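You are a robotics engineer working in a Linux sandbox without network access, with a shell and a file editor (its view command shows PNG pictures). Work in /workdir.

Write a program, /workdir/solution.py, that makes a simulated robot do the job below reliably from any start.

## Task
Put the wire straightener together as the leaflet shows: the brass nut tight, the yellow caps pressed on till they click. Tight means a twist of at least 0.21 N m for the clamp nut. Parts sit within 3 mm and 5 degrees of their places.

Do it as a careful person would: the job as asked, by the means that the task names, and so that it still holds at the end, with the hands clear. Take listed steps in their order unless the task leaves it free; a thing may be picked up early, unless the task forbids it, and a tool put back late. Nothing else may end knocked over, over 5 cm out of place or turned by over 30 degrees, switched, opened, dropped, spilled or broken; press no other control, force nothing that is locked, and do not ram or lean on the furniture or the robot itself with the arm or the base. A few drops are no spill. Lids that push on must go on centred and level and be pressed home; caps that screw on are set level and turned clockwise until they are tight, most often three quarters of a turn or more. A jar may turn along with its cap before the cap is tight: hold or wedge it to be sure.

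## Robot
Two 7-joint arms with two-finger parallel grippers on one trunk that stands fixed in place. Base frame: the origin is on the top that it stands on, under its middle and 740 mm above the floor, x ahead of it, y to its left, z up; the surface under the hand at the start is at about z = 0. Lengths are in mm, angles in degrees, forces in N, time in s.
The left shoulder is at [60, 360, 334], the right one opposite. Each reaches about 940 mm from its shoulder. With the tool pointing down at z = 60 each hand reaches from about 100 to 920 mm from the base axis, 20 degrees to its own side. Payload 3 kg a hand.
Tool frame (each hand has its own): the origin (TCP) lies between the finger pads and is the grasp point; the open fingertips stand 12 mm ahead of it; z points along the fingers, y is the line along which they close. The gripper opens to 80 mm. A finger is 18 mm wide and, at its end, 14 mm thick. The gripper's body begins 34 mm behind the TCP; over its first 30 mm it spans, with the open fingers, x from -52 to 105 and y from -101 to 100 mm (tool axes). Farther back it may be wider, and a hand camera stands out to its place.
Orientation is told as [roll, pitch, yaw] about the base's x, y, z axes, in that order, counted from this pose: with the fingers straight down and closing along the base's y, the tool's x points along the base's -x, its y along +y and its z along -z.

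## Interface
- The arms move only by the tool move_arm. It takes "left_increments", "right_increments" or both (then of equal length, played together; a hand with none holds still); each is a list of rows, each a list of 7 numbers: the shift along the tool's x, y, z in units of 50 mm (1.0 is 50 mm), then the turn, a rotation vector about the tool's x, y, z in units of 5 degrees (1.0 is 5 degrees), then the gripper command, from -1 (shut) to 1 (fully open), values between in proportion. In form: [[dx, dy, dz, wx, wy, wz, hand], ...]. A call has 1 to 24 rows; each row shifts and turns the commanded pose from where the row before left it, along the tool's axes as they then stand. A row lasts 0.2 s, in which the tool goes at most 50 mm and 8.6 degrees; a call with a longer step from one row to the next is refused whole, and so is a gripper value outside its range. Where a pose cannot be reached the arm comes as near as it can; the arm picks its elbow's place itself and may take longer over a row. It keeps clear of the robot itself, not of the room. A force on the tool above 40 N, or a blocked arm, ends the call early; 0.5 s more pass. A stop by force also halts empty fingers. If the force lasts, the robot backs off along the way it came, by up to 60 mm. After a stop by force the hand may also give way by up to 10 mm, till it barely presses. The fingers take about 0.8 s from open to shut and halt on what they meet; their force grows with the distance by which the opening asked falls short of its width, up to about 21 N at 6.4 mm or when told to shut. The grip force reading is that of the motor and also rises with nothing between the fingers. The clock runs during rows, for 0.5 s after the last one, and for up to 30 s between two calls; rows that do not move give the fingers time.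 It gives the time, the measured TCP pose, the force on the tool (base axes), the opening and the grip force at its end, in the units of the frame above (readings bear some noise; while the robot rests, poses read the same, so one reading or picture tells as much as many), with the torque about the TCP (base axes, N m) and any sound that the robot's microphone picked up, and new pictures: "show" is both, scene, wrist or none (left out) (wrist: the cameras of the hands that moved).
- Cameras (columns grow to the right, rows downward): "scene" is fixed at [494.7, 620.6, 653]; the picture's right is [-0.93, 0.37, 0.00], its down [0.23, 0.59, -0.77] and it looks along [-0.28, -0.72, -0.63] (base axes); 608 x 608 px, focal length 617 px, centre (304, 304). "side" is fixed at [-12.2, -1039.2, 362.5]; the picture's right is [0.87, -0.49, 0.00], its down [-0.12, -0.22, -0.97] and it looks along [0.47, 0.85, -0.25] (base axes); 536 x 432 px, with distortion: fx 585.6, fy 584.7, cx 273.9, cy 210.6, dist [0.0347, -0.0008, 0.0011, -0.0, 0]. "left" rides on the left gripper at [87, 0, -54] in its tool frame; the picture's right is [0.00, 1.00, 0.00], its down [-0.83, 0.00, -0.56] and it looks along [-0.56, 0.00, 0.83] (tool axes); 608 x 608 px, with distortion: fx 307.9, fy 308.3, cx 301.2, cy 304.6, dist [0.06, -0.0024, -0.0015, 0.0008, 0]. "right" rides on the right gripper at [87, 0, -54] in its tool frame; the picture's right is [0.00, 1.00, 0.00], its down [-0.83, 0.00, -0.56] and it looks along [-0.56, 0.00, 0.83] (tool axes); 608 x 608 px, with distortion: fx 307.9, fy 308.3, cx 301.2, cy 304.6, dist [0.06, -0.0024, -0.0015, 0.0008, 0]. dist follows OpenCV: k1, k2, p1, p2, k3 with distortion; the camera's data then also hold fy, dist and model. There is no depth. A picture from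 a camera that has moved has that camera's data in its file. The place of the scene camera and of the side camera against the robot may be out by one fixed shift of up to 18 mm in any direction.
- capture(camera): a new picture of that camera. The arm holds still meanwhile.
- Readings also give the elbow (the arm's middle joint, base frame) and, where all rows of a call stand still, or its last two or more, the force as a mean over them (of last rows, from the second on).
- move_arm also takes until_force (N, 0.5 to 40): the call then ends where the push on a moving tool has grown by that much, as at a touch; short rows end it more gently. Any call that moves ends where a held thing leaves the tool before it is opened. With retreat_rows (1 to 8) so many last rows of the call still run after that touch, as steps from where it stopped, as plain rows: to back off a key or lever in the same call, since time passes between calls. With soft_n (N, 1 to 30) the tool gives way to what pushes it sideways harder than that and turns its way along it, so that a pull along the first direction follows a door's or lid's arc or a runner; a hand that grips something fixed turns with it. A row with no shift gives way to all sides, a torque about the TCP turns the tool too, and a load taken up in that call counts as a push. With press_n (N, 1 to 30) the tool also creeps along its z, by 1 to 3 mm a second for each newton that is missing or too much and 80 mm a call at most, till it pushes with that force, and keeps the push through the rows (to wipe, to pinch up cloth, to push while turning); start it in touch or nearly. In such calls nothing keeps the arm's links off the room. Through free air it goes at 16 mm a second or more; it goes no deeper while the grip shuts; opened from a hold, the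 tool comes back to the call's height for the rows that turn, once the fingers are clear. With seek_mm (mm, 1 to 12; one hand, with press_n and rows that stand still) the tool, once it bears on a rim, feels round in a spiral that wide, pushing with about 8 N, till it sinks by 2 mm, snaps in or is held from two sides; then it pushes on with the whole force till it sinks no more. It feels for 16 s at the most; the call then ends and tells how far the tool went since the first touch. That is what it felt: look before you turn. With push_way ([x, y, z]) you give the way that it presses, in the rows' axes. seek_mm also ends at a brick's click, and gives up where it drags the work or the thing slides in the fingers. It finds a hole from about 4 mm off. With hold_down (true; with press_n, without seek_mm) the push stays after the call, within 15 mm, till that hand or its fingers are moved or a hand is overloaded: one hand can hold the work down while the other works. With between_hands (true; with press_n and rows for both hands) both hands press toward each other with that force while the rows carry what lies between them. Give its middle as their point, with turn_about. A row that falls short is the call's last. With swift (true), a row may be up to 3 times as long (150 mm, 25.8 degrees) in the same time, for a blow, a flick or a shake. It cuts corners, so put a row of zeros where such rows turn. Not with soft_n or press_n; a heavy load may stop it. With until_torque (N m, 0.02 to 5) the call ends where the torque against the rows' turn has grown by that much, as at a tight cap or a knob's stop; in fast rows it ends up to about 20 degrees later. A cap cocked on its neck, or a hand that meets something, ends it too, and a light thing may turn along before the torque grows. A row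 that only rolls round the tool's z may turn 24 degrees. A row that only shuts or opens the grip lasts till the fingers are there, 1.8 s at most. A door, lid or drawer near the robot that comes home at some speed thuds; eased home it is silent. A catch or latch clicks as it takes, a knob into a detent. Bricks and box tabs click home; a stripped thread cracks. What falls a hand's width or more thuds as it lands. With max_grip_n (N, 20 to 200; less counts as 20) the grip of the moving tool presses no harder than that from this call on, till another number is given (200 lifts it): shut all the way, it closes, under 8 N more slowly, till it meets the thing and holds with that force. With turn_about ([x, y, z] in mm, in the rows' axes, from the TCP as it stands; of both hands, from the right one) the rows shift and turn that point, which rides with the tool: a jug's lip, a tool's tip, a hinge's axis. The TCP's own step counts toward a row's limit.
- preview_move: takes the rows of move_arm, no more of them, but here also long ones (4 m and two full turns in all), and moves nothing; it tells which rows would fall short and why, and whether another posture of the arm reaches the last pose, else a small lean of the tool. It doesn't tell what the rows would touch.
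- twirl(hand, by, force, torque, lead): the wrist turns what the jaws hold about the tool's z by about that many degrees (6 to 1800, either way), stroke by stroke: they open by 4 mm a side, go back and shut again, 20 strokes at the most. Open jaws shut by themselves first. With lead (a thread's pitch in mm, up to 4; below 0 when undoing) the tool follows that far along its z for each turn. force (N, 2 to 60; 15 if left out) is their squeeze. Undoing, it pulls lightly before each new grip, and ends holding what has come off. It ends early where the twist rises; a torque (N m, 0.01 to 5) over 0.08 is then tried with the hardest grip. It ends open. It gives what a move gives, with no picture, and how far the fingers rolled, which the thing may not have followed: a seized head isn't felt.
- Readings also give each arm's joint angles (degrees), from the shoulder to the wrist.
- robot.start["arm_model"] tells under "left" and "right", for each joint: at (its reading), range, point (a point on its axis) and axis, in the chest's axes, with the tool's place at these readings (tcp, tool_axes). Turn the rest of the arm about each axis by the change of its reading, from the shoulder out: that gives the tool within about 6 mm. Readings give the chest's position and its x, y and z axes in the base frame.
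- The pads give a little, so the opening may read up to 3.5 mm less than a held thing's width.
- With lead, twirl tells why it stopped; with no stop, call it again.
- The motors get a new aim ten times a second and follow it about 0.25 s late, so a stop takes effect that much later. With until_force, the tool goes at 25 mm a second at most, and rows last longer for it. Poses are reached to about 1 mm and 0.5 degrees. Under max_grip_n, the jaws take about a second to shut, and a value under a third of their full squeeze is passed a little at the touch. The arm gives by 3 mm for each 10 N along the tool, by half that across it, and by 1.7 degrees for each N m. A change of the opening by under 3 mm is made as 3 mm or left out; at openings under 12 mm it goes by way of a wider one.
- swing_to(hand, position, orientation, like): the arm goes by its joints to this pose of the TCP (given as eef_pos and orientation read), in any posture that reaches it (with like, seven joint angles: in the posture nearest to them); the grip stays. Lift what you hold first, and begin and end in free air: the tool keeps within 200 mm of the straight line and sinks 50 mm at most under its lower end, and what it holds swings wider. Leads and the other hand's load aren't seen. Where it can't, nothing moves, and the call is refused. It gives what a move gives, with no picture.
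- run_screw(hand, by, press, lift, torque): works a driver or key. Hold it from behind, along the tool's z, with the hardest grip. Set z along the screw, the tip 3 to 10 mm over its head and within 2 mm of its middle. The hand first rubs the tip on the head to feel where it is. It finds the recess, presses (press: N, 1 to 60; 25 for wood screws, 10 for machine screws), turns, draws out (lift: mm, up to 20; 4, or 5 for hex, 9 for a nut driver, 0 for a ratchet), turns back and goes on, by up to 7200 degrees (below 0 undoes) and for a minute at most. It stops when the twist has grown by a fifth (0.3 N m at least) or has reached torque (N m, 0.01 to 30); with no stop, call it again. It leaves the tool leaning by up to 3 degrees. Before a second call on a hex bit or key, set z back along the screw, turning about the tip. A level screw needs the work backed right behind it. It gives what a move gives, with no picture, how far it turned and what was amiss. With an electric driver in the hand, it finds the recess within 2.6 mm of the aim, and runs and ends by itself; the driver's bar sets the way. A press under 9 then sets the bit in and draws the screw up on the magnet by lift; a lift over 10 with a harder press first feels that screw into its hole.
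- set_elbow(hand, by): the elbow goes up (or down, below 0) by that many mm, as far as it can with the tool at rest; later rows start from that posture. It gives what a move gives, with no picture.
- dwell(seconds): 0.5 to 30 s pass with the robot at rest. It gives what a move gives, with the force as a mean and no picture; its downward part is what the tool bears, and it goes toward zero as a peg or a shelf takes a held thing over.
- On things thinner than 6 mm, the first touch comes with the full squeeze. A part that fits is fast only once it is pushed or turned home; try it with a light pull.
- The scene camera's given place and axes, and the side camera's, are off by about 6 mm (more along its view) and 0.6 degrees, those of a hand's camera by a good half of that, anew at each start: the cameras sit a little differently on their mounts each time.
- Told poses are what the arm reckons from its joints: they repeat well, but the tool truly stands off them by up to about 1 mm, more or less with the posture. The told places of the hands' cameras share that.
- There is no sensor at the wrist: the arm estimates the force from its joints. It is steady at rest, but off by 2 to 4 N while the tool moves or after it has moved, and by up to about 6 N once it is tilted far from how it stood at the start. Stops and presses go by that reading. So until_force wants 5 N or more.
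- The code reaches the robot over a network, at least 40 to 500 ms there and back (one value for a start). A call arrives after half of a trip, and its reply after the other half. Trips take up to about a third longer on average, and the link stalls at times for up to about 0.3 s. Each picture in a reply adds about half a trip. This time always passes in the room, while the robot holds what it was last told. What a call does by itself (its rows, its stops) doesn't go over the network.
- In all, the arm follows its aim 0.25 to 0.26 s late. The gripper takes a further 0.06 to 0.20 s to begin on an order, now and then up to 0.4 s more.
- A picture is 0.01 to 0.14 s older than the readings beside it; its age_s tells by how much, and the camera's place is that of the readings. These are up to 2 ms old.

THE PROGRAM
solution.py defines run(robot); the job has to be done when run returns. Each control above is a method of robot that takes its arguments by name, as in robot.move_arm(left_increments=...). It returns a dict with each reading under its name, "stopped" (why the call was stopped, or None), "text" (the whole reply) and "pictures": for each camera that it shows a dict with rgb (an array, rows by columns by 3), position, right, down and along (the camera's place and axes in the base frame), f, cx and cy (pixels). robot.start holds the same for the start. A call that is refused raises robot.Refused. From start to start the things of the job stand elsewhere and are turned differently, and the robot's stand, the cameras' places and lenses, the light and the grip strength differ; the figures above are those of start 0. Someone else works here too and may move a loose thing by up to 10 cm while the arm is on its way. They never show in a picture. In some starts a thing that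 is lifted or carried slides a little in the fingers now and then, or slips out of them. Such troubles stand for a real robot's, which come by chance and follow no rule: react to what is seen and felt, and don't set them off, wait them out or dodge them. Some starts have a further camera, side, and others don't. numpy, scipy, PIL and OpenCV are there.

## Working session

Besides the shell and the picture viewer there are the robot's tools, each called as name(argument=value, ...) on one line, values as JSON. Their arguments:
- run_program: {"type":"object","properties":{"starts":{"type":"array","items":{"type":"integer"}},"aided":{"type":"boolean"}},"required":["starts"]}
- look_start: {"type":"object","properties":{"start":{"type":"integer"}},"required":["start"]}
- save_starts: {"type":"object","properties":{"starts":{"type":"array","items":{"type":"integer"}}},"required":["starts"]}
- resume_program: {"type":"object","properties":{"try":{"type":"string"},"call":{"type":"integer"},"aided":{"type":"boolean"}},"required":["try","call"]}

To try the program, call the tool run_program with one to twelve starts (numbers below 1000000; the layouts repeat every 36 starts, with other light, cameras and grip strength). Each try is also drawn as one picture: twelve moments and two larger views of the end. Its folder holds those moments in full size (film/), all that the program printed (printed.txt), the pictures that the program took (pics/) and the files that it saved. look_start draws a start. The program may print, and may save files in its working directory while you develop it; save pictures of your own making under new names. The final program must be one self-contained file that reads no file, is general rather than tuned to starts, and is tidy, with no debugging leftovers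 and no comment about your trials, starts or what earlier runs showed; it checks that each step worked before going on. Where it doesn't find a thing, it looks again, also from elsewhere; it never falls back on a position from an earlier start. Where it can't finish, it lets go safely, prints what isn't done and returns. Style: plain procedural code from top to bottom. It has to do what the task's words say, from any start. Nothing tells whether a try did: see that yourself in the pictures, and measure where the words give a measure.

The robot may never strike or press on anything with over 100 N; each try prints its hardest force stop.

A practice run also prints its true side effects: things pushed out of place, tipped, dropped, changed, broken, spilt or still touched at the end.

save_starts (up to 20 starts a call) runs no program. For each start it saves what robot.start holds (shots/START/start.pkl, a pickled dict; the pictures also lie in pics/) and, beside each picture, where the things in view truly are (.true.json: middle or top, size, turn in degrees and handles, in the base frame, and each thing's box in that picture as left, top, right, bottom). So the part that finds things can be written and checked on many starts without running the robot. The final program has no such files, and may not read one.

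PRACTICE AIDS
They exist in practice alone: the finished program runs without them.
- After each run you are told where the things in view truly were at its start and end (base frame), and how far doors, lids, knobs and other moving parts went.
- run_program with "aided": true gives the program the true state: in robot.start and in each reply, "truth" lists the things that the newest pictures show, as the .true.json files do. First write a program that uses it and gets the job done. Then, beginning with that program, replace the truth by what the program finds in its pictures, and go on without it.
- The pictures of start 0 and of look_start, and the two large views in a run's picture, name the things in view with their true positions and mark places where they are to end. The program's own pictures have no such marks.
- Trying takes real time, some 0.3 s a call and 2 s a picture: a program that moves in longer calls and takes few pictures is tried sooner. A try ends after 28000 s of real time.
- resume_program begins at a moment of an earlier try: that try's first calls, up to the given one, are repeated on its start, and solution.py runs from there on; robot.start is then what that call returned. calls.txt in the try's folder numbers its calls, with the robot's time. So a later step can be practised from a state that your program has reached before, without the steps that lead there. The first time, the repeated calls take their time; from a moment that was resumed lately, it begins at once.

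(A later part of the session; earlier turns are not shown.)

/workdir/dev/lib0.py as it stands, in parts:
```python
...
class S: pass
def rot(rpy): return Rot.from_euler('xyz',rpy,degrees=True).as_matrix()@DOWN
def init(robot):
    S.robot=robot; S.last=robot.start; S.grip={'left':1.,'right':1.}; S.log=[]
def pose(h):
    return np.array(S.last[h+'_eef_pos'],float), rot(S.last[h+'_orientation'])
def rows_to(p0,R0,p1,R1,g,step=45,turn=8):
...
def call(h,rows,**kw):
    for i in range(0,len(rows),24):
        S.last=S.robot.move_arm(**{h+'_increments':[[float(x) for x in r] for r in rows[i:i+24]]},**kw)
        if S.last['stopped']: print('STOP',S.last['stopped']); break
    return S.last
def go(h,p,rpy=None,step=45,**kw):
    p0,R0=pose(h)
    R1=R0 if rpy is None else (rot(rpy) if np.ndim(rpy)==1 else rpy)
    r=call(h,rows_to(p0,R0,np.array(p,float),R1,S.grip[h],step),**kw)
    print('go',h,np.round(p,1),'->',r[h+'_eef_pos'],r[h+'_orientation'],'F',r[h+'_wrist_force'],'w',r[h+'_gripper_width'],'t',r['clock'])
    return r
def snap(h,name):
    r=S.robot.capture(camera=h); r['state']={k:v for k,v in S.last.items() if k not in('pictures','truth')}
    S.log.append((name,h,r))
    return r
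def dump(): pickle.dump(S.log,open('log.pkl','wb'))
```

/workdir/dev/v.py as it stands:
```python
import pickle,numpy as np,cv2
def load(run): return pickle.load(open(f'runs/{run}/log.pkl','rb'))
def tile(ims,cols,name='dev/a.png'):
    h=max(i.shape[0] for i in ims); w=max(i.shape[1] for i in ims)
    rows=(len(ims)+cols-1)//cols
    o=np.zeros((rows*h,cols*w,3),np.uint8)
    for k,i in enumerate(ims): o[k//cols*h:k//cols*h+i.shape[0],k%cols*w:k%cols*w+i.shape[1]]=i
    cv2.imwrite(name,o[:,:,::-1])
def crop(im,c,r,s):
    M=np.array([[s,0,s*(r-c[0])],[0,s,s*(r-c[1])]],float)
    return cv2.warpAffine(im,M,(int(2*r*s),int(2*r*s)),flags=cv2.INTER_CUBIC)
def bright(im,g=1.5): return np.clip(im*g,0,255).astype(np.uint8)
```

View /workdir/dev/a.png

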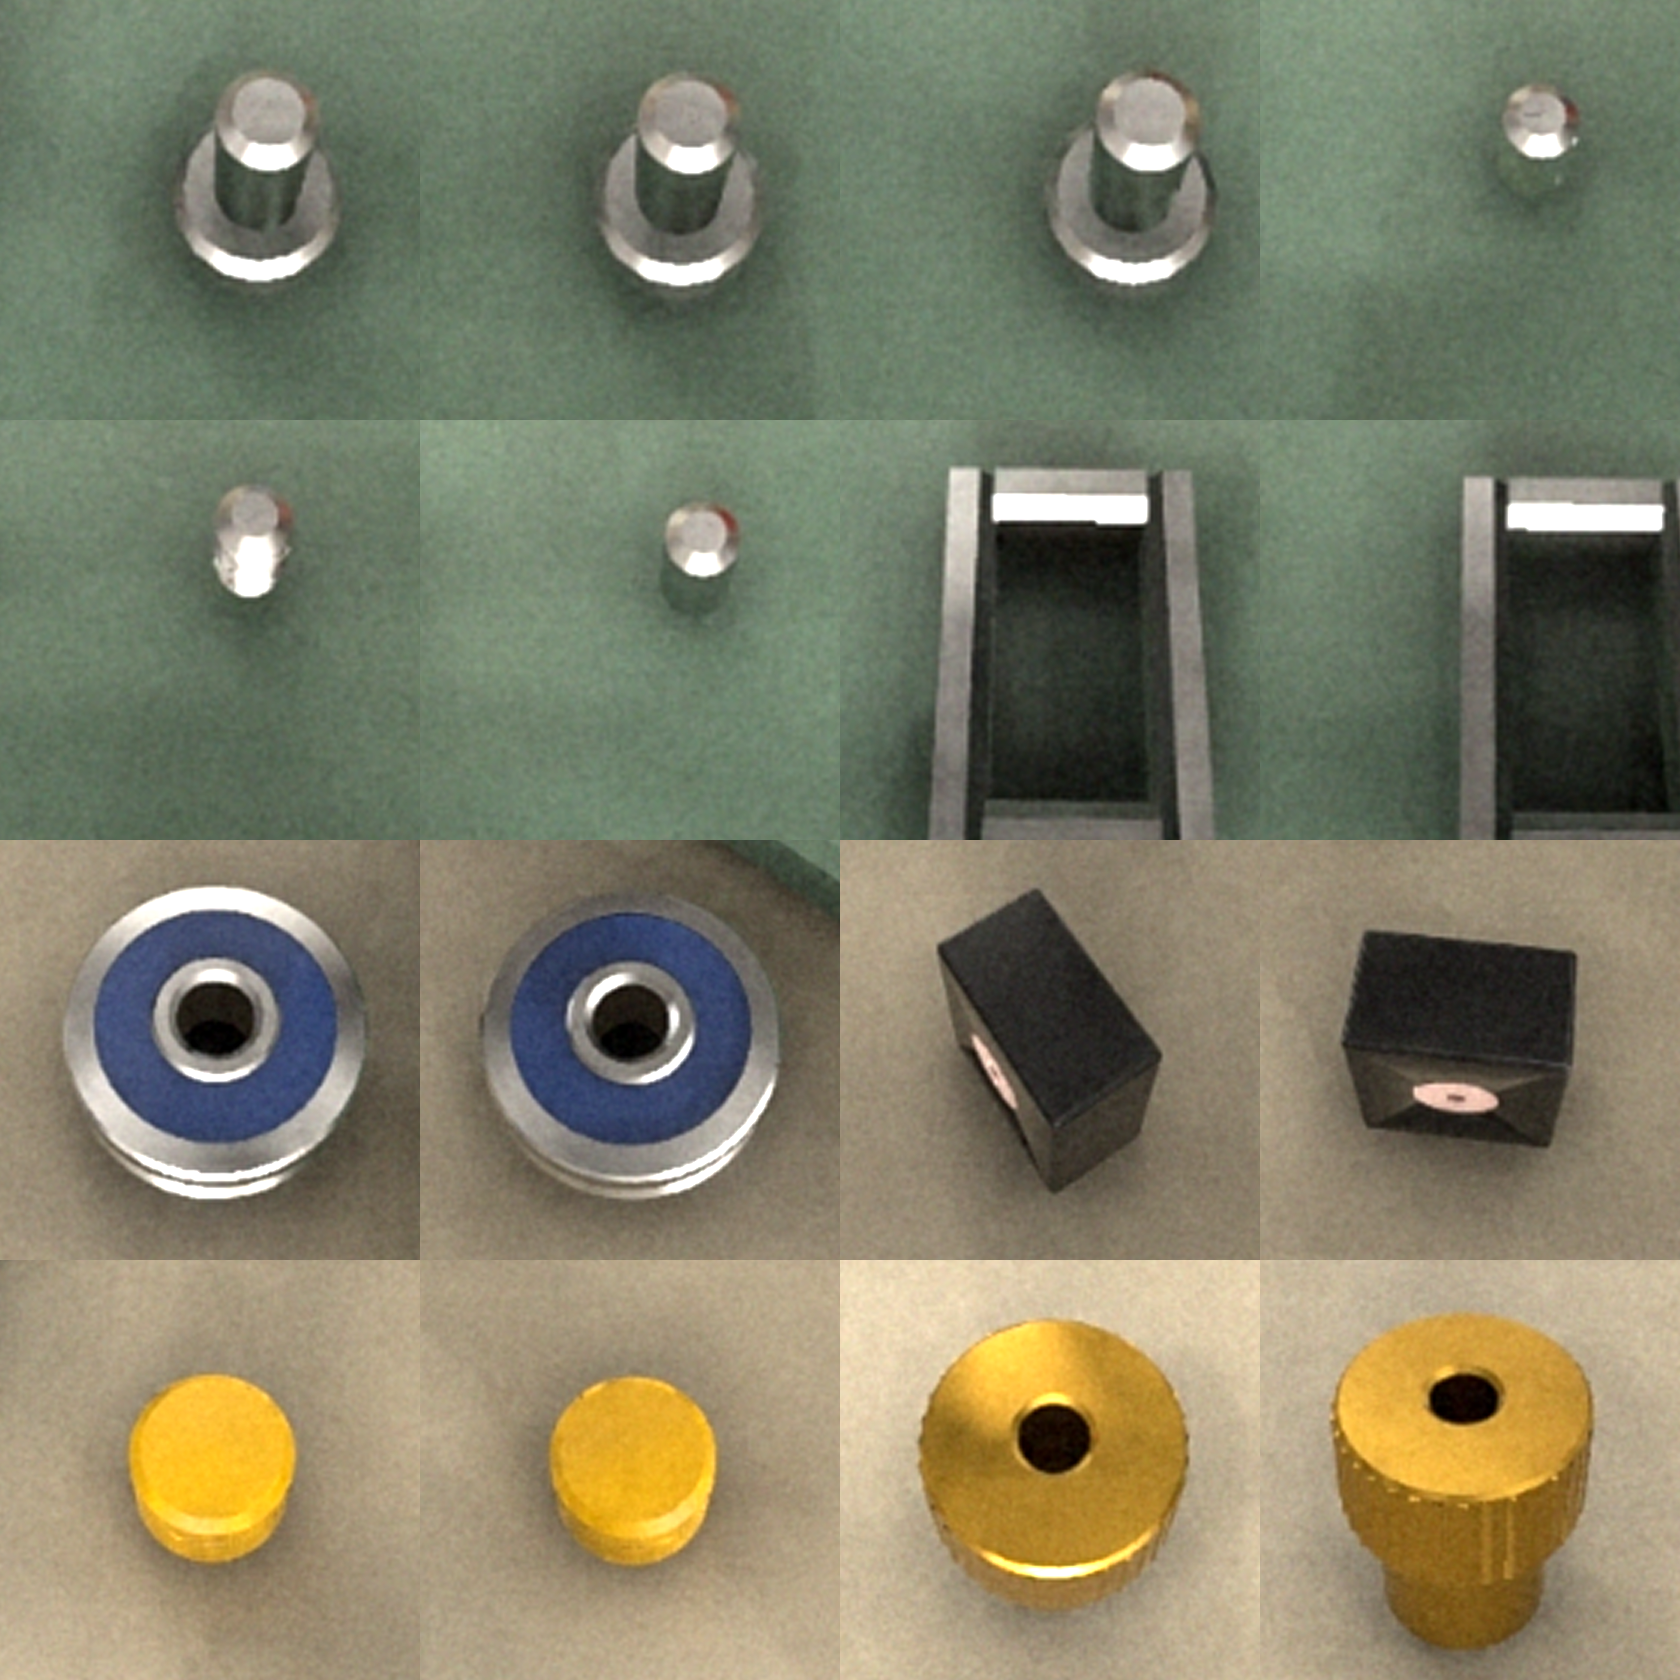

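```bash
cd /workdir; cat > dev/cam0.py <<'E'
import numpy as np,cv2
from scipy.spatial.transform import Rotation as Rot
from scipy.optimize import least_squares
from scipy.ndimage import map_coordinates, gaussian_filter1d
def cam(p,fix=np.zeros(6)):
    A=np.array([p['right'],p['down'],p['along']]).T
    u,_,vt=np.linalg.svd(A);A=u@vt
    return p['position']+A@fix[:3], A@Rot.from_rotvec(np.radians(fix[3:])).as_matrix()
def proj(p,P,fix=np.zeros(6)):
    c,A=cam(p,fix); q=(P-c)@A; z=np.maximum(q[...,2],1); x=q[...,0]/z;y=q[...,1]/z
    k1,k2,p1,p2,k3=p.get('dist',np.zeros(5)); r=np.minimum(x*x+y*y,6); k=1+r*(k1+r*(k2+r*k3))
    return np.stack([p['f']*(x*k+2*p1*x*y+p2*(r+2*x*x))+p['cx'],p.get('fy',p['f'])*(y*k+p1*(r+2*y*y)+2*p2*x*y)+p['cy']],-1)-0.5
def ortho(p,x0,x1,y0,y1,z,s,fix=np.zeros(6)):
    Y,X=np.meshgrid(np.arange(y1,y0,-1/s),np.arange(x1,x0,-1/s))
    uv=proj(p,np.stack([X,Y,X*0+z],-1),fix).astype('f4')
    return cv2.remap(p['rgb'],uv[...,0],uv[...,1],cv2.INTER_CUBIC)
E
python3 - <<'E'
import sys; sys.path.insert(0,'dev')
from v import *; from cam0 import *
L=load('005_start0')
for nm,h,r in L[:14:3]+L[-2:]:
    p=r['pictures'][h]; s=r['state']
    R=Rot.from_euler('xyz',s[h+'_orientation'],degrees=True).as_matrix()@np.diag([-1.,1,-1])
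    c,A=cam(p); print(np.round(R.T@(c-s[h+'_eef_pos']),2),np.round((R.T@A).T.ravel(),4),p['age_s'])
import json
p=json.load(open('runs/004_start0/pics/033_left.json')); p={k:np.array(v) if isinstance(v,list) else v for k,v in p.items()}; p['rgb']=cv2.imread('runs/004_start0/pics/033_left.png')[:,:,::-1].copy()
o=bright(ortho(p,240,390,-250,60,12,5))
for x in range(240,390,10): cv2.putText(o,str(x),(0,(390-x)*5),0,.4,(255,255,0)); cv2.line(o,(0,(390-x)*5),(15,(390-x)*5),(255,0,0))
for y in range(-250,60,10): cv2.putText(o,str(y),((60-y)*5,25),0,.4,(255,255,0)); cv2.line(o,((60-y)*5,0),((60-y)*5,15),(255,0,0))
tile([o],1)
E
```

```text
[ 86.3  -0.2 -52.5] [ 2.000e-04  1.000e+00  1.200e-03 -8.259e-01  8.000e-04 -5.638e-01
 -5.638e-01 -9.000e-04  8.259e-01] 0.089
[ 86.73   0.32 -52.56] [-4.000e-04  1.000e+00  5.000e-04 -8.254e-01 -0.000e+00 -5.645e-01
 -5.645e-01 -6.000e-04  8.254e-01] 0.101
[ 86.71   0.32 -52.39] [ 0.0023  1.     -0.0011 -0.8269  0.0013 -0.5624 -0.5624  0.0022  0.8269] 0.102
[ 86.52  -0.12 -52.46] [-6.000e-04  1.000e+00  1.600e-03 -8.281e-01  4.000e-04 -5.606e-01
 -5.606e-01 -1.700e-03  8.281e-01] 0.11
[ 86.28  -0.43 -52.4 ] [ 3.000e-03  1.000e+00  2.600e-03 -8.257e-01  3.900e-03 -5.640e-01
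 -5.640e-01 -4.000e-04  8.257e-01] 0.092
[ 86.68  -0.74 -53.25] [ 8.000e-04  1.000e+00  1.100e-03 -8.266e-01  1.300e-03 -5.628e-01
 -5.628e-01 -4.000e-04  8.266e-01] 0.098
[ 86.31  -0.22 -53.1 ] [ 2.900e-03  1.000e+00 -1.000e-04 -8.256e-01  2.300e-03 -5.642e-01
 -5.642e-01  1.700e-03  8.256e-01] 0.103
```

View /workdir/dev/a.png

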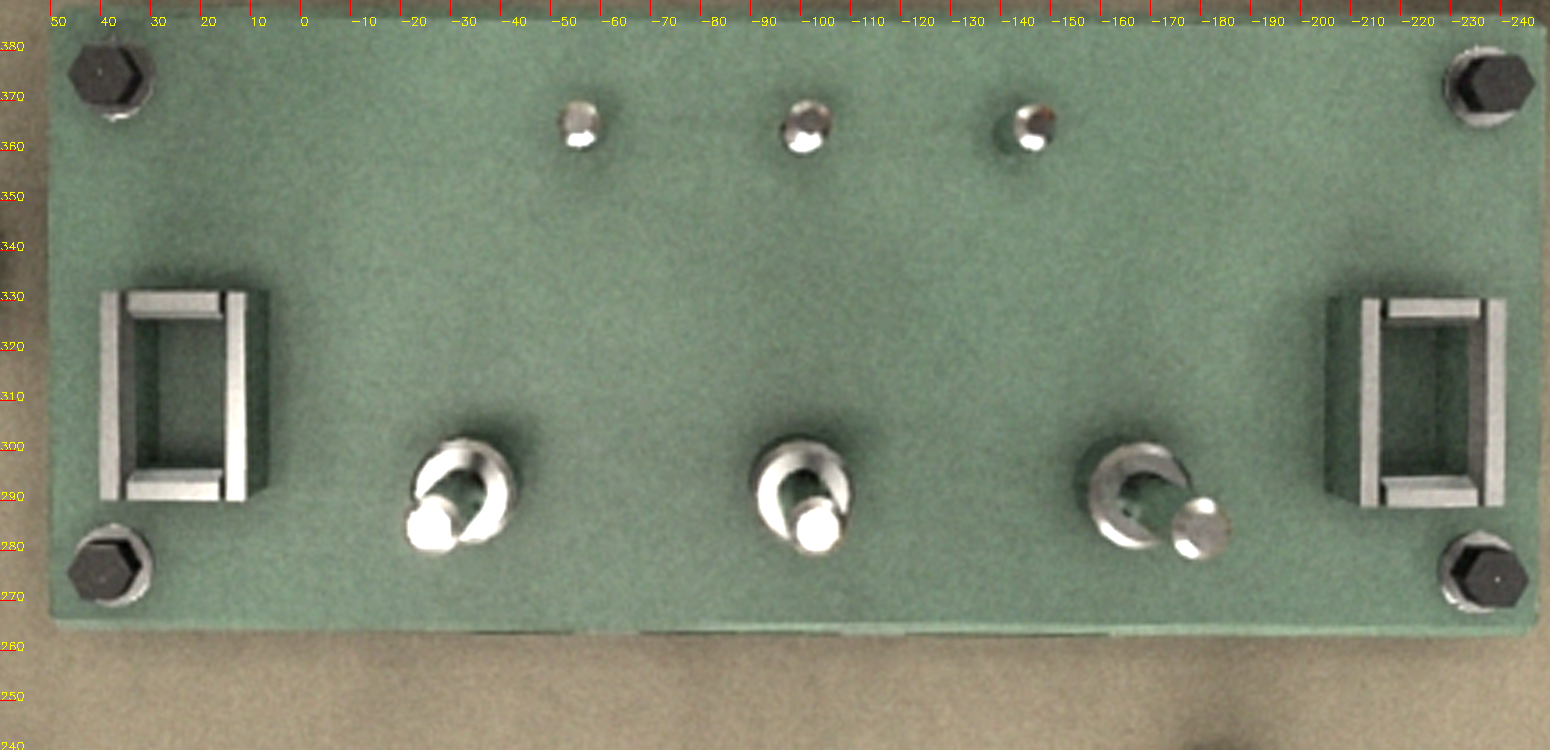

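```bash
cd /workdir; cat dev/lib0.py > solution.py; cat >> solution.py <<'E'
def rep(tag,h='left'):
    r=S.last; p=r['pictures'].get(h)
    S.log.append((tag,h,dict(pictures=r['pictures'],state={k:v for k,v in r.items() if k!='pictures'})))
    s=''
    if p is not None:
        P,R=pose(h); s=(p['position'],np.round(R.T@(p['position']-P),2))
    print(tag,r[h+'_eef_pos'],r[h+'_orientation'],r[h+'_wrist_force'],*s)
def run(robot):
    init(robot)
    go('right',[400,-584,300])
    go('left',[400,-44,380])
    go('left',[350,-95,110],show='wrist'); rep('a')
    for i in range(3):
        call('left',[[0]*6+[1]]*2,show='wrist'); rep('still')
    for i in range(8):
        call('left',[[0.3/50,0,0,0,0,0,1]],show='wrist'); rep('x-.3')
    for i in range(4):
        call('left',[[0,0.5/50,0,0,0,0,1]],show='wrist'); rep('y+.5')
    for i in range(6):
        call('left',[[0,0,(-1)**i*0.4,0,0,0,1]],show='wrist'); rep('z20')
    for i in range(6):
        call('left',[[(-1)**i*0.4,0,0,0,0,0,1]],show='wrist'); rep('x20')
    print(S.last['text'])
    dump()
E
```

```text
(no output)
```

run_program(starts=[0])

```text
start 0: the program ran to its end; ended at 32 s after 30 calls; force stops 0; side effects: none; picture: runs/006_start0/film.png
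truly, at the start (base frame, mm): roller slide middle [430.0, -232.0, 19.0], turned 74.0 degrees; grooved roller middle [537.0, 161.0, 8.0], turned 81.0 degrees; grooved roller middle [331.0, 87.0, 8.0], turned 162.0 degrees; grooved roller middle [193.0, 83.0, 8.0], turned 0.0 degrees; grooved roller middle [422.0, -111.0, 8.0], turned -137.0 degrees; grooved roller middle [100.0, 224.0, 8.0], turned 165.0 degrees; wire guide middle [473.0, 61.0, 17.0], turned 113.0 degrees; wire guide middle [416.0, 129.0, 17.0], turned -56.0 degrees; clamp nut middle [539.0, -542.0, 18.0], turned 120.0 degrees; stud cap middle [255.0, -291.0, 8.0], turned 123.0 degrees; stud cap middle [254.0, -469.0, 8.0], turned -88.0 degrees; stud cap middle [402.0, -352.0, 8.0], turned -22.0 degrees; stud cap middle [335.0, -403.0, 8.0], turned 162.0 degrees; stud cap middle [218.0, -191.0, 8.0], turned 41.0 degrees; leaflet middle [616.0, -140.0, 133.0], turned -91.0 degrees
truly, at the end (base frame, mm): roller slide middle [430.0, -232.0, 19.0], turned 74.0 degrees; grooved roller middle [537.0, 161.0, 8.0], turned 81.0 degrees; grooved roller middle [331.0, 87.0, 8.0], turned 162.0 degrees; grooved roller middle [193.0, 83.0, 8.0], turned 0.0 degrees; grooved roller middle [422.0, -111.0, 8.0], turned -137.0 degrees; grooved roller middle [100.0, 224.0, 8.0], turned 165.0 degrees; wire guide middle [473.0, 61.0, 17.0], turned 113.0 degrees; wire guide middle [416.0, 129.0, 17.0], turned -56.0 degrees; clamp nut middle [539.0, -542.0, 18.0], turned 120.0 degrees; stud cap middle [255.0, -291.0, 8.0], turned 123.0 degrees; stud cap middle [254.0, -469.0, 8.0], turned -88.0 degrees; stud cap middle [402.0, -352.0, 8.0], turned -22.0 degrees; stud cap middle [335.0, -403.0, 8.0], turned 162.0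 degrees; stud cap middle [218.0, -191.0, 8.0], turned 41.0 degrees; leaflet middle [616.0, -140.0, 133.0], turned -91.0 degrees
-95.1 163. ] [ 86.    0.1 -52.6]
x-.3 [347.7, -95.2, 110.4] [0.0, 0.0, 0.0] [0.5, -0.6, 1.4] [261.7 -95.1 163. ] [ 86.    0.1 -52.6]
y+.5 [347.0, -94.8, 110.5] [0.0, 0.0, 0.0] [1.0, -0.6, 1.0] [260.5 -94.8 162.8] [ 86.5   0.  -52.3]
y+.5 [347.1, -94.0, 110.5] [0.0, 0.0, 0.0] [0.2, -0.8, 1.2] [261.  -93.9 162.8] [ 86.1   0.1 -52.3]
y+.5 [347.1, -94.0, 110.4] [0.0, 0.0, 0.0] [0.3, -0.8, 1.1] [261.  -93.9 162.8] [ 86.1   0.1 -52.4]
y+.5 [347.7, -93.2, 110.1] [0.0, 0.0, 0.0] [0.2, -1.6, 0.9] [261.4 -92.9 163. ] [ 86.3   0.3 -52.9]
z20 [347.1, -92.8, 90.7] [0.0, 0.0, 0.0] [-0.3, 0.2, 0.5] [260.8 -92.5 143.3] [ 86.3   0.3 -52.6]
z20 [346.7, -93.4, 110.2] [0.0, 0.0, 0.0] [-0.2, -1.2, -1.0] [260.7 -93.2 163. ] [ 86.    0.2 -52.8]
z20 [347.4, -93.5, 91.1] [0.0, 0.0, 0.0] [-0.5, -0.5, 1.1] [261.  -93.1 143.8] [ 86.4   0.4 -52.7]
z20 [347.4, -93.0, 110.4] [0.0, 0.0, 0.0] [-1.6, -0.7, 0.0] [260.8 -92.9 163. ] [ 86.6   0.1 -52.6]
z20 [347.6, -93.5, 91.1] [0.0, 0.0, 0.0] [0.3, 0.2, 1.7] [261.6 -93.2 143.6] [ 86.    0.3 -52.5]
z20 [347.1, -93.0, 110.9] [0.0, 0.0, 0.0] [-0.2, 0.2, 0.3] [261.2 -92.8 163.5] [ 85.9   0.2 -52.6]
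x20 [327.4, -92.7, 111.0] [0.0, -0.1, 0.0] [0.6, -0.1, 0.7] [240.9 -92.7 163.3] [ 86.41   0.   -52.45]
x20 [346.9, -93.4, 110.1] [0.1, 0.1, 0.0] [-2.1, -0.3, 0.4] [261.  -93.1 162.7] [ 85.99   0.39 -52.45]
x20 [326.8, -93.2, 110.2] [0.0, -0.1, 0.0] [0.5, -0.2, 1.2] [240.6 -93.1 162.8] [ 86.11   0.1  -52.75]
x20 [347.2, -93.3, 110.4] [0.1, 0.1, 0.0] [-1.9, 0.2, 0.5] [261.  -93.2 163.1] [ 86.29   0.19 -52.55]
x20 [326.5, -93.3, 110.6] [0.0, -0.1, 0.0] [1.3, -1.4, 0.8] [240.4 -93.2 162.8] [ 86.01   0.1  -52.35]
x20 [347.5, -93.1, 110.6] [0.0, 0.1, 0.0] [-1.1, -0.7, -0.1] [261.4 -92.8 163.2] [ 86.19   0.3  -52.45]
clock: 31.6
left_eef_pos: [347.5, -93.1, 110.6]
left_orientation: [0.0, 0.1, 0.0]
left_wrist_force: [-1.1, -0.7, -0.1]
left_torque: [0.16, -0.19, -0.21]
left_gripper_width: 80.1
left_grip_force: 0.1
left_joint angles: [42.4, 19.8, 14.5, 129.9, -9.3, 31.2, 64.1]
left_elbow: [181.1, 222.0, 604.1]
right_eef_pos: [400.1, -584.2, 299.4]
right_orientation: [0.0, 0.0, 0.0]
right_wrist_force: [-1.1, -0.2, -0.5]
right_torque: [-0.07, -0.08, 0.0]
right_gripper_width: 80.1
right_grip_force: 0.0
right_joint angles: [-24.7, -22.5, -8.4, 147.0, -3.9, 55.3, -30.3]
right_elbow: [13.9, -352.0, 657.0]
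left joints allow a turn about the tool's z of: [310.0, -100.0]
chest position: [-0.1, -0.1, 333.9]
chest axes: [[1.0, 0.0, 0.0], [0.0, 1.0, 0.0], [0.0, 0.0, 1.0]]
```

```bash
cd /workdir; cat > dev/geo.py <<'E'
import sys; sys.path.insert(0,'dev')
from v import *; from cam0 import *
def ring(x,y,z,r,n=24):
    a=np.arange(n)*2*np.pi/n; return np.c_[x+r*np.cos(a),y+r*np.sin(a),np.full(n,z)]
def rect(x,y,z,a,b): return np.array([[x-a,y-b,z],[x+a,y-b,z],[x+a,y+b,z],[x-a,y+b,z]],float)
def chan(p,w):
    return cv2.GaussianBlur(p['rgb'].astype('f4')@np.array(w,'f4'),(0,0),0.7)
FING=np.zeros((608,608),np.uint8); FING[395:,:195]=1;FING[395:,410:]=1;FING[580:]=1
def samples(uv,step=3):
    h=cv2.convexHull(uv.astype('f4'),returnPoints=False)[:,0]; a=h;b=np.roll(h,-1)
    d=uv[b]-uv[a]; l=np.linalg.norm(d,axis=1); c=np.r_[0,np.cumsum(l)]
    s=np.arange(step/2,c[-1],step); k=np.searchsorted(c,s)-1; t=(s-c[k])/l[k]
    n=np.c_[d[k,1],-d[k,0]]/l[k,None]
    ok=(l[k]<12)|(np.minimum(t,1-t)*l[k]>2.5)
    return a[k][ok],b[k][ok],t[ok],n[ok]
def edges(img,uv,n,reach,thr):
    o=np.arange(-reach-1,reach+1.01,.5); T=np.c_[-n[:,1],n[:,0]]
    pr=sum(map_coordinates(img,(uv[:,None]+o[None,:,None]*n[:,None]+k*T[:,None]).transpose(2,0,1)[::-1],order=1,mode='nearest') for k in(-1,0,1))/3
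    g=pr[:,:-2]-pr[:,2:]; j=np.argmax(g[:,1:-1],1)+1; i=np.arange(len(j))
    a,b,c=g[i,j-1],g[i,j],g[i,j+1]; ok=(b>thr)&(b>=a)&(b>=c)
    return uv+n*(o[j+1]+.25*(a-c)/np.minimum(a-2*b+c,-1e-6))[:,None],ok
def bundle(pics,shape,par,free,reaches,camfix=None,freecam=True,show=None):
    fix=np.zeros(6) if camfix is None else camfix.copy(); off=np.zeros((len(pics),6))
    def unpack(x):
        q=dict(par); q.update(zip(free,x)); return q,x[len(free):len(free)+6],x[len(free)+6:].reshape(-1,6)
    def world(q):
        R=Rot.from_euler('z',q['yaw'],degrees=True).as_matrix(); return [(V@R.T+[q['x'],q['y'],q['z']],w,thr) for V,w,thr in shape(q)]
    x=np.r_[[par[k] for k in free],fix,off.ravel()]; fix0=fix.copy(); x0=x.copy()
    for reach in reaches:
        q,fix,off=unpack(x); B=world(q); obs=[]; start=np.cumsum([0]+[len(b[0]) for b in B])
        for p,o in zip(pics,off):
            ob=[]
            for k,(V,w,thr) in enumerate(B):
                uv=proj(p,V,fix+o); 
                if np.abs(uv-304).max()>1500: continue
                a,b,t,n=samples(uv); P=V[a]*(1-t[:,None])+V[b]*t[:,None]; u=proj(p,P,fix+o)
                ok=(np.abs(u-304)<296).all(1); ok[ok]&=FING[u[ok,1].astype(int),u[ok,0].astype(int)]==0
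                if not ok.any(): continue
                key=('c',tuple(w)); 
                if key not in p: p[key]=chan(p,w)
                e,g=edges(p[key],u,n,reach,thr); ok&=g
                ob.append((a[ok]+start[k],b[ok]+start[k],t[ok],n[ok],e[ok],np.full(ok.sum(),k)))
            obs.append([np.concatenate(z) for z in zip(*ob)])
        def raw(x):
            q,fix,off=unpack(x); V=np.vstack([b[0] for b in world(q)])
            return np.concatenate([((proj(p,V[a]*(1-t[:,None])+V[b]*t[:,None],fix+o)-e)*n).sum(1) for p,o,(a,b,t,n,e,k) in zip(pics,off,obs)])
        for it in range(4):
            r=raw(x); W=1/np.sqrt(1+(r/(reach/5))**2)/2
            def res(x):
                q,fix,off=unpack(x); return np.r_[raw(x)*W,(fix-fix0)/np.array([3,3,3,.4,.4,.4])*(1 if freecam else 1e3),(off/np.array([.3,.3,.3,.05,.05,.05])).ravel(),(x-x0)[:len(free)]/20]
            x=least_squares(res,x,max_nfev=2).x
    q,fix,off=unpack(x); r=raw(x); K=np.concatenate([o[5] for o in obs])
    print({k:round(float(q[k]),2) for k in free}); print('fix',fix.round(2),'off sd',off.std(0).round(2),'med',np.median(np.abs(r)).round(2))
    print([(int((K==k).sum()),float(np.median(np.abs(r[K==k])).round(2))) for k in range(len(B))])
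    ims=[]
    for i in show or []:
        s=2 if len(show)<3 else 4; p=pics[i]; im=cv2.resize(bright(p['rgb'],1.3),None,fx=s,fy=s,interpolation=cv2.INTER_CUBIC); U=[]
        for V,w,thr in world(q):
            a,b,t,n=samples(proj(p,V,fix+off[i]),2); u=proj(p,V[a]*(1-t[:,None])+V[b]*t[:,None],fix+off[i]); U.append(u)
            for z in (u+.5)*s: cv2.circle(im,(int(z[0]),int(z[1])),1,(255,0,255),-1)
        U=np.vstack(U)*s; lo=np.maximum(U.min(0)-20,0).astype(int); hi=(U.max(0)+20).astype(int); ims.append(im[lo[1]:hi[1],lo[0]:hi[0]])
    return q,fix,ims
GR=(-1,1,0);ST=(1,0,0)
def plate(q):
    o=[(np.vstack([rect(0,0,q['h']-1,q['a'],q['b']),rect(0,0,q['h'],q['a']-1,q['b']-1),rect(0,0,0.5,q['a'],q['b'])]),GR,3)]
    for k in(-1,0,1): o+=[(ring(q['sx'],k*q['sy'],q['sz'],q['sr']),ST,8),(ring(q['sx'],k*q['sy'],q['cz'],q['cr']),ST,8)]
    for k in(-1,1): o+=[(ring(q['px'],k*q['py'],q['pz'],q['pr']),ST,8),(rect(q['gx'],k*q['gy'],q['gz'],q['ga'],q['gb']),ST,8)]
    for k in(-1,1):
        for j in(-1,1): o+=[(ring(j*q['bx'],k*q['by'],q['bz'],q['br']),ST,8)]
    o+=[(ring(q['tx'],0,q['tz'],q['tr']),ST,8)]
    return o
if __name__=='__main__':
    L=load('005_start0'); pics=[r['pictures'][h] for nm,h,r in L if nm in('base','near')]
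    par=dict(x=326,y=-99,z=0,yaw=-.8,h=12,a=62,b=150,sx=-33,sy=64,sz=45,sr=5,cz=22,cr=9.5,px=36,py=42,pz=24,pr=4,gx=-15,gy=117,gz=26,ga=19.5,gb=13.5,bx=49,by=137,bz=13,br=8,tx=36,tz=28,tr=4)
    q,fix,_=bundle(pics[:14:2],plate,par,['x','y','yaw'],[10,8])
    q,fix,ims=bundle(pics,plate,q,[k for k in par if k!='z'],[8,6,4,3,2],camfix=fix,show=[1,15])
    pickle.dump((q,fix),open('dev/geo.pkl','wb'))
    tile(ims,1)
E
time python3 dev/geo.py
```

```text
{'x': 323.42, 'y': -100.03, 'yaw': 0.19}
fix [-0.62 -2.55  1.36  0.07  0.02 -0.41] off sd [0.14 0.23 0.19 0.04 0.05 0.03] med 0.81
[(2843, 0.49), (140, 2.38), (201, 1.55), (132, 2.32), (217, 1.7), (145, 2.07), (213, 1.79), (84, 4.36), (366, 0.98), (90, 4.29), (368, 1.12), (62, 1.64), (111, 4.16), (78, 2.27), (49, 5.3), (92, 3.11)]
{'x': 323.09, 'y': -100.26, 'yaw': -0.08, 'h': 12.72, 'a': 62.58, 'b': 150.1, 'sx': -31.47, 'sy': 64.01, 'sz': 49.96, 'sr': 5.0, 'cz': 25.05, 'cr': 9.97, 'px': 34.73, 'py': 41.84, 'pz': 30.27, 'pr': 1.4, 'gx': -13.43, 'gy': 118.07, 'gz': 26.67, 'ga': 19.47, 'gb': 13.47, 'bx': 48.39, 'by': 135.45, 'bz': 14.77, 'br': 8.08, 'tx': 37.69, 'tz': 24.86, 'tr': 4.53}
fix [ 0.1  -0.79 -0.16  0.38 -0.21 -0.22] off sd [0.09 0.11 0.16 0.01 0.02 0.02] med 0.23
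[(8328, 0.27), (355, 0.19), (555, 0.13), (269, 0.2), (526, 0.16), (353, 0.23), (582, 0.17), (89, 0.42), (1003, 0.09), (92, 0.43), (1049, 0.11), (174, 0.41), (184, 0.59), (186, 0.37), (140, 0.61), (206, 1.02)]
real	0m54.574s
user	1m0.156s
sys	0m4.218s
```

View /workdir/dev/a.png

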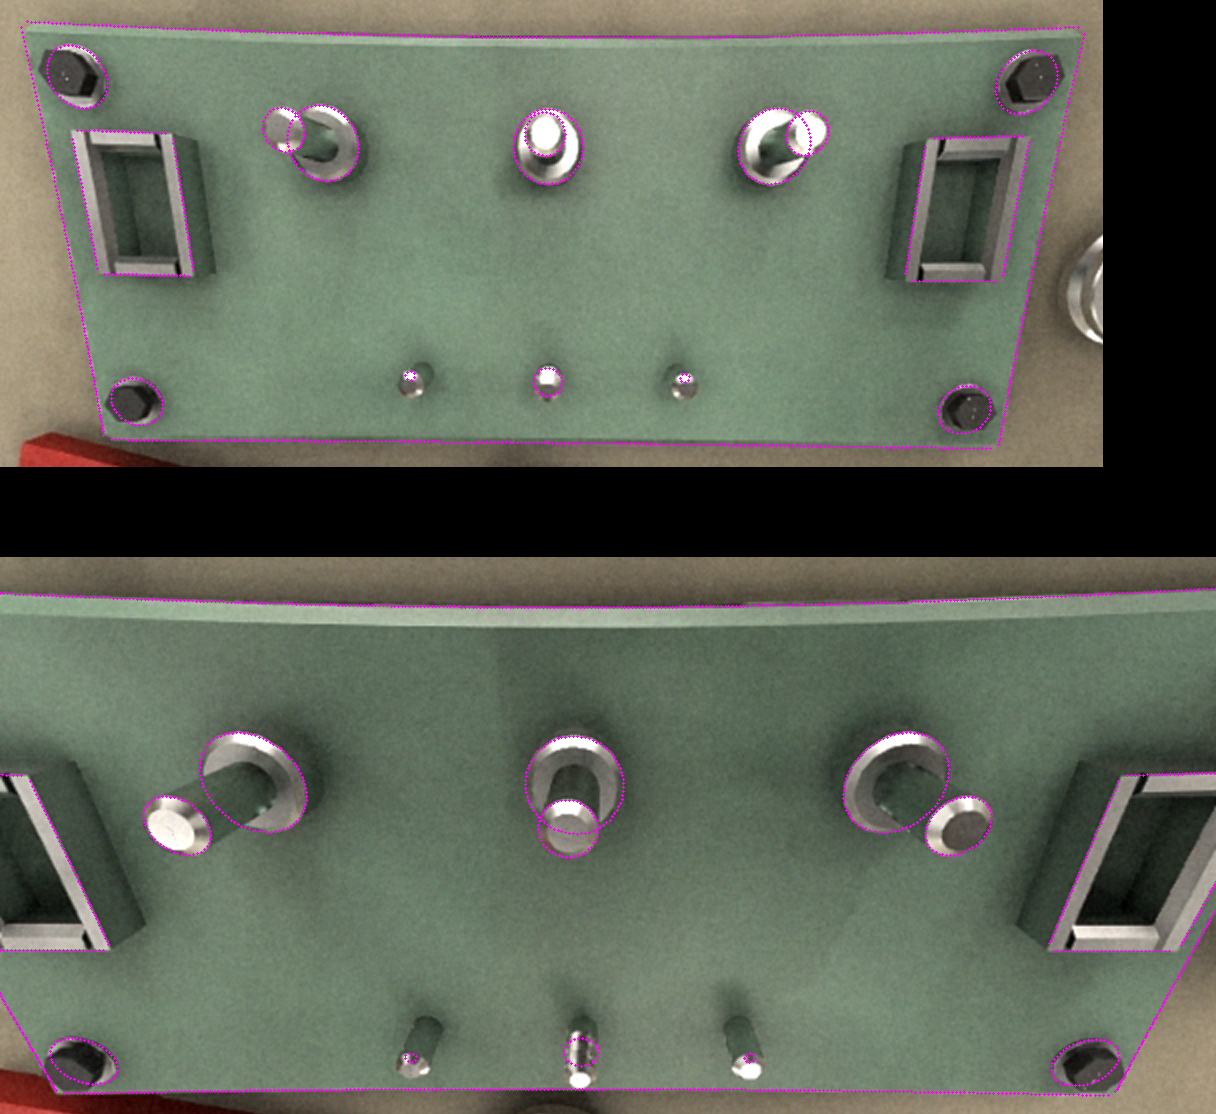

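```bash
cd /workdir; cat > dev/geo2.py <<'E'
import sys; sys.path.insert(0,'dev')
from geo import *
L=load('005_start0'); q,fix=pickle.load(open('dev/geo.pkl','rb'))
P=lambda *n:[r['pictures'][h] for nm,h,r in L if nm in n]
q.update(px=36.5,py=42,pz=29,pr=4,tx=36.5,tz=36,tr=4)
q,fix,i0=bundle(P('base')[::2]+P('near')[3:6],plate,q,['px','py','pz','pr','tx','tz','tr'],[4,3,2],camfix=fix,freecam=False,show=[8])
RD=(1,-1,0);BL=(-1,0,1);YE=(1,0,-1);DK=(-.33,-.33,-.33)
def slide(q):
    o=[(np.vstack([rect(0,0,q['h']-1,q['a'],q['b']),rect(0,0,q['h'],q['a']-1,q['b']-1),rect(0,0,0.5,q['a'],q['b'])]),RD,8)]
    for k in(-1,0,1): o+=[(ring(q['hx'],k*q['hy'],q['h'],q['hr'] if k else q['hr0']),(-1,0,0),8)]
    for k in(-1,1): o+=[(ring(q['sx'],k*q['sy'],q['sz'],q['sr']),(0,1,0),8)]
    return o
par=dict(x=430,y=-232,z=0,yaw=164,h=12,a=29,b=56,hx=14,hy=42,hr=4.7,hr0=4.7,sx=-17,sy=32,sz=35,sr=5)
s,_,i1=bundle(P('slide'),slide,par,[k for k in par if k!='z'],[12,8,5,3,2],camfix=fix,freecam=False,show=[0,2])
def roller(q): return [(ring(0,0,q['h'],q['r'],48),BL,8),(ring(0,0,q['h2'],q['r2']),RD[:0]+(1,0,-1),8),(ring(0,0,q['h3'],q['r3']),DK,8)]
par=dict(x=331,y=87,z=0,yaw=0,h=15,r=16,h2=15.5,r2=8,h3=15,r3=5.3)
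s,_,i2=bundle(P('roller'),roller,par,[k for k in par if k not in('z','yaw')],[8,5,3,2],camfix=fix,freecam=False,show=[0,1,2])
def cap(q): return [(np.vstack([ring(0,0,0.3,q['r'],48),ring(0,0,q['h']-1.5,q['r'],48),ring(0,0,q['h'],q['r']-1.5,48)]),YE,8)]
par=dict(x=255,y=-291,z=0,yaw=0,h=15,r=11)
s,_,i3=bundle(P('cap'),cap,par,[k for k in par if k not in('z','yaw')],[8,5,3,2],camfix=fix,freecam=False,show=[0,1,2])
def guide(q): return [(np.vstack([rect(0,0,0,q['a'],q['b']),rect(0,0,q['h'],q['a'],q['b'])]),DK,8)]
par=dict(x=416,y=129,z=0,yaw=-56,h=34,a=8,b=14)
s,_,i4=bundle(P('guide'),guide,par,[k for k in par if k not in('z',)],[8,5,3,2],camfix=fix,freecam=False,show=[0,1,2])
def nut(q): return [(np.vstack([ring(0,0,q['h0'],q['r'],48),ring(0,0,q['h']-1,q['r'],48)]),YE,8),(ring(0,0,q['h3'],q['r3']),DK,8),(np.vstack([ring(0,0,0.3,q['r0'],48),ring(0,0,18,q['r0'],48)]),YE,8)]
par=dict(x=539,y=-542,z=0,yaw=0,h=36,h0=18,r=15.2,r0=11,h3=35,r3=4.3)
s,_,i5=bundle(P('nut'),nut,par,[k for k in par if k not in('z','yaw')],[8,5,3,2],show=[0,2,3])
tile(i2+i3[:2]+i4[:2]+i5,5,'dev/b.png'); b=cv2.imread('dev/b.png')[:,:,::-1]
tile(i1,2,'dev/c.png'); c=cv2.imread('dev/c.png')[:,:,::-1]
o=np.zeros((b.shape[0]+c.shape[0],max(b.shape[1],c.shape[1]),3),np.uint8); o[:b.shape[0],:b.shape[1]]=b; o[b.shape[0]:,:c.shape[1]]=c; tile([cv2.resize(o,None,fx=.7,fy=.7,interpolation=cv2.INTER_AREA)],1)
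E
time python3 dev/geo2.py
```

```text
{'px': 37.62, 'py': 42.04, 'pz': 29.74, 'pr': 3.93, 'tx': 37.99, 'tz': 31.13, 'tr': 4.22}
fix [ 0.1  -0.79 -0.16  0.38 -0.21 -0.22] off sd [0.07 0.1  0.13 0.01 0.01 0.02] med 0.23
[(3530, 0.27), (132, 0.22), (244, 0.16), (104, 0.22), (245, 0.17), (137, 0.34), (245, 0.18), (129, 0.24), (432, 0.09), (127, 0.21), (453, 0.12), (48, 0.47), (86, 0.69), (72, 0.31), (55, 0.79), (122, 0.58)]
{'x': 430.67, 'y': -232.1, 'yaw': 163.6, 'h': 11.23, 'a': 28.97, 'b': 55.95, 'hx': 16.25, 'hy': 41.56, 'hr': 4.23, 'hr0': 4.18, 'sx': -16.91, 'sy': 31.95, 'sz': 34.06, 'sr': 5.03}
fix [ 0.1  -0.79 -0.16  0.38 -0.21 -0.22] off sd [0.11 0.09 0.13 0.   0.01 0.  ] med 0.15
[(970, 0.12), (90, 0.69), (92, 0.52), (102, 0.48), (95, 0.17), (111, 0.16)]
{'x': 332.03, 'y': 86.71, 'h': 13.65, 'r': 15.86, 'h2': 13.58, 'r2': 8.61, 'h3': 13.47, 'r3': 5.17}
fix [ 0.1  -0.79 -0.16  0.38 -0.21 -0.22] off sd [0.02 0.14 0.07 0.01 0.   0.  ] med 0.14
[(331, 0.13), (164, 0.17), (108, 0.2)]
{'x': 255.61, 'y': -290.87, 'h': 13.74, 'r': 10.95}
fix [ 0.1  -0.79 -0.16  0.38 -0.21 -0.22] off sd [0.1  0.12 0.04 0.01 0.01 0.  ] med 0.11
[(243, 0.11)]
{'x': 416.91, 'y': 128.71, 'yaw': -56.3, 'h': 32.98, 'a': 7.74, 'b': 13.71}
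fix [ 0.1  -0.79 -0.16  0.38 -0.21 -0.22] off sd [0.09 0.1  0.03 0.01 0.01 0.  ] med 0.18
[(296, 0.18)]
{'x': 539.08, 'y': -543.09, 'h': 36.53, 'h0': 20.52, 'r': 16.1, 'r0': 11.85, 'h3': 35.42, 'r3': 4.41}
fix [-0.79  1.48  0.04  0.04 -0.01  0.02] off sd [0.04 0.18 0.03 0.01 0.   0.  ] med 0.27
[(309, 0.31), (85, 0.11), (49, 0.44)]
real	0m15.950s
user	0m23.382s
sys	0m1.951s
```

View /workdir/dev/a.png

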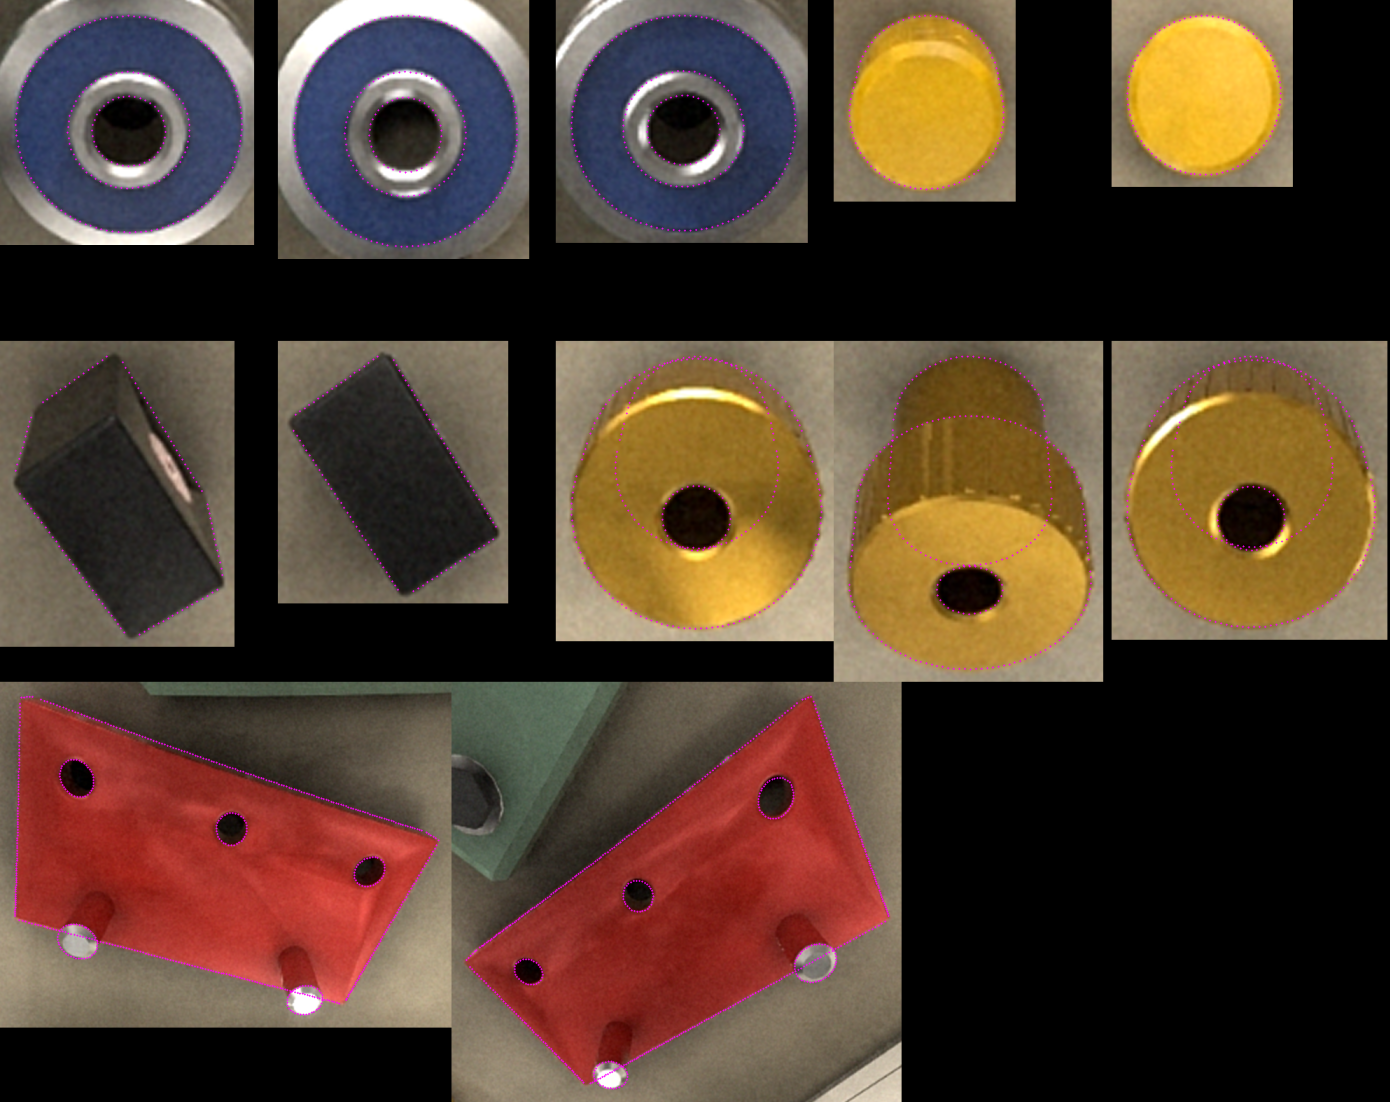

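```bash
cd /workdir
cat dev/lib0.py > solution.py; cat >> solution.py <<'E'
def longrow(p0,R0,p1,R1,dyaw):
    return list(R0.T@(p1-p0)/50)+[0,0,-dyaw/5,1]
def run(robot):
    init(robot)
    go('right',[300,-700,350],[0,0,-50])
    r=robot.swing_to(hand='right',position=[60,-800,380],orientation=[0,0,-90]); S.last=r; print(r['right_joint angles'],r['right_elbow'])
    go('left',[400,-44,380])
    go('left',[420,200,120],[0,0,0]); print(S.last['left_joint angles'])
    seen=set()
    for phi in (-75,-40,0,45,90):
        for rad in (130,160,190,220,250,280,310,760,790,820):
            line=''
            for dy in range(-180,136,45):
                p0,R0=pose('left'); y0=0; rows=[]
                pol=lambda r,a,z: np.array([60+r*np.cos(np.radians(a)),360+r*np.sin(np.radians(a)),z])
                for p1,y1 in ((pol(400,(phi-24)/2,120),(phi+dy)/2),(pol(400,phi,120),phi+dy),(pol(rad,phi,100),phi+dy),(pol(rad,phi,14),phi+dy)):
                    R1=rot([0,0,y1]); rows.append([float(v) for v in longrow(p0,R0,p1,R1,y1-y0)]); p0,R0,y0=p1,R1,y1
                try: t=robot.preview_move(left_increments=rows)['text']
                except robot.Refused as e: t='REF '+str(e)
                S.log.append((phi,rad,dy,t))
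    dump()
E
```

```text
(no output)
```

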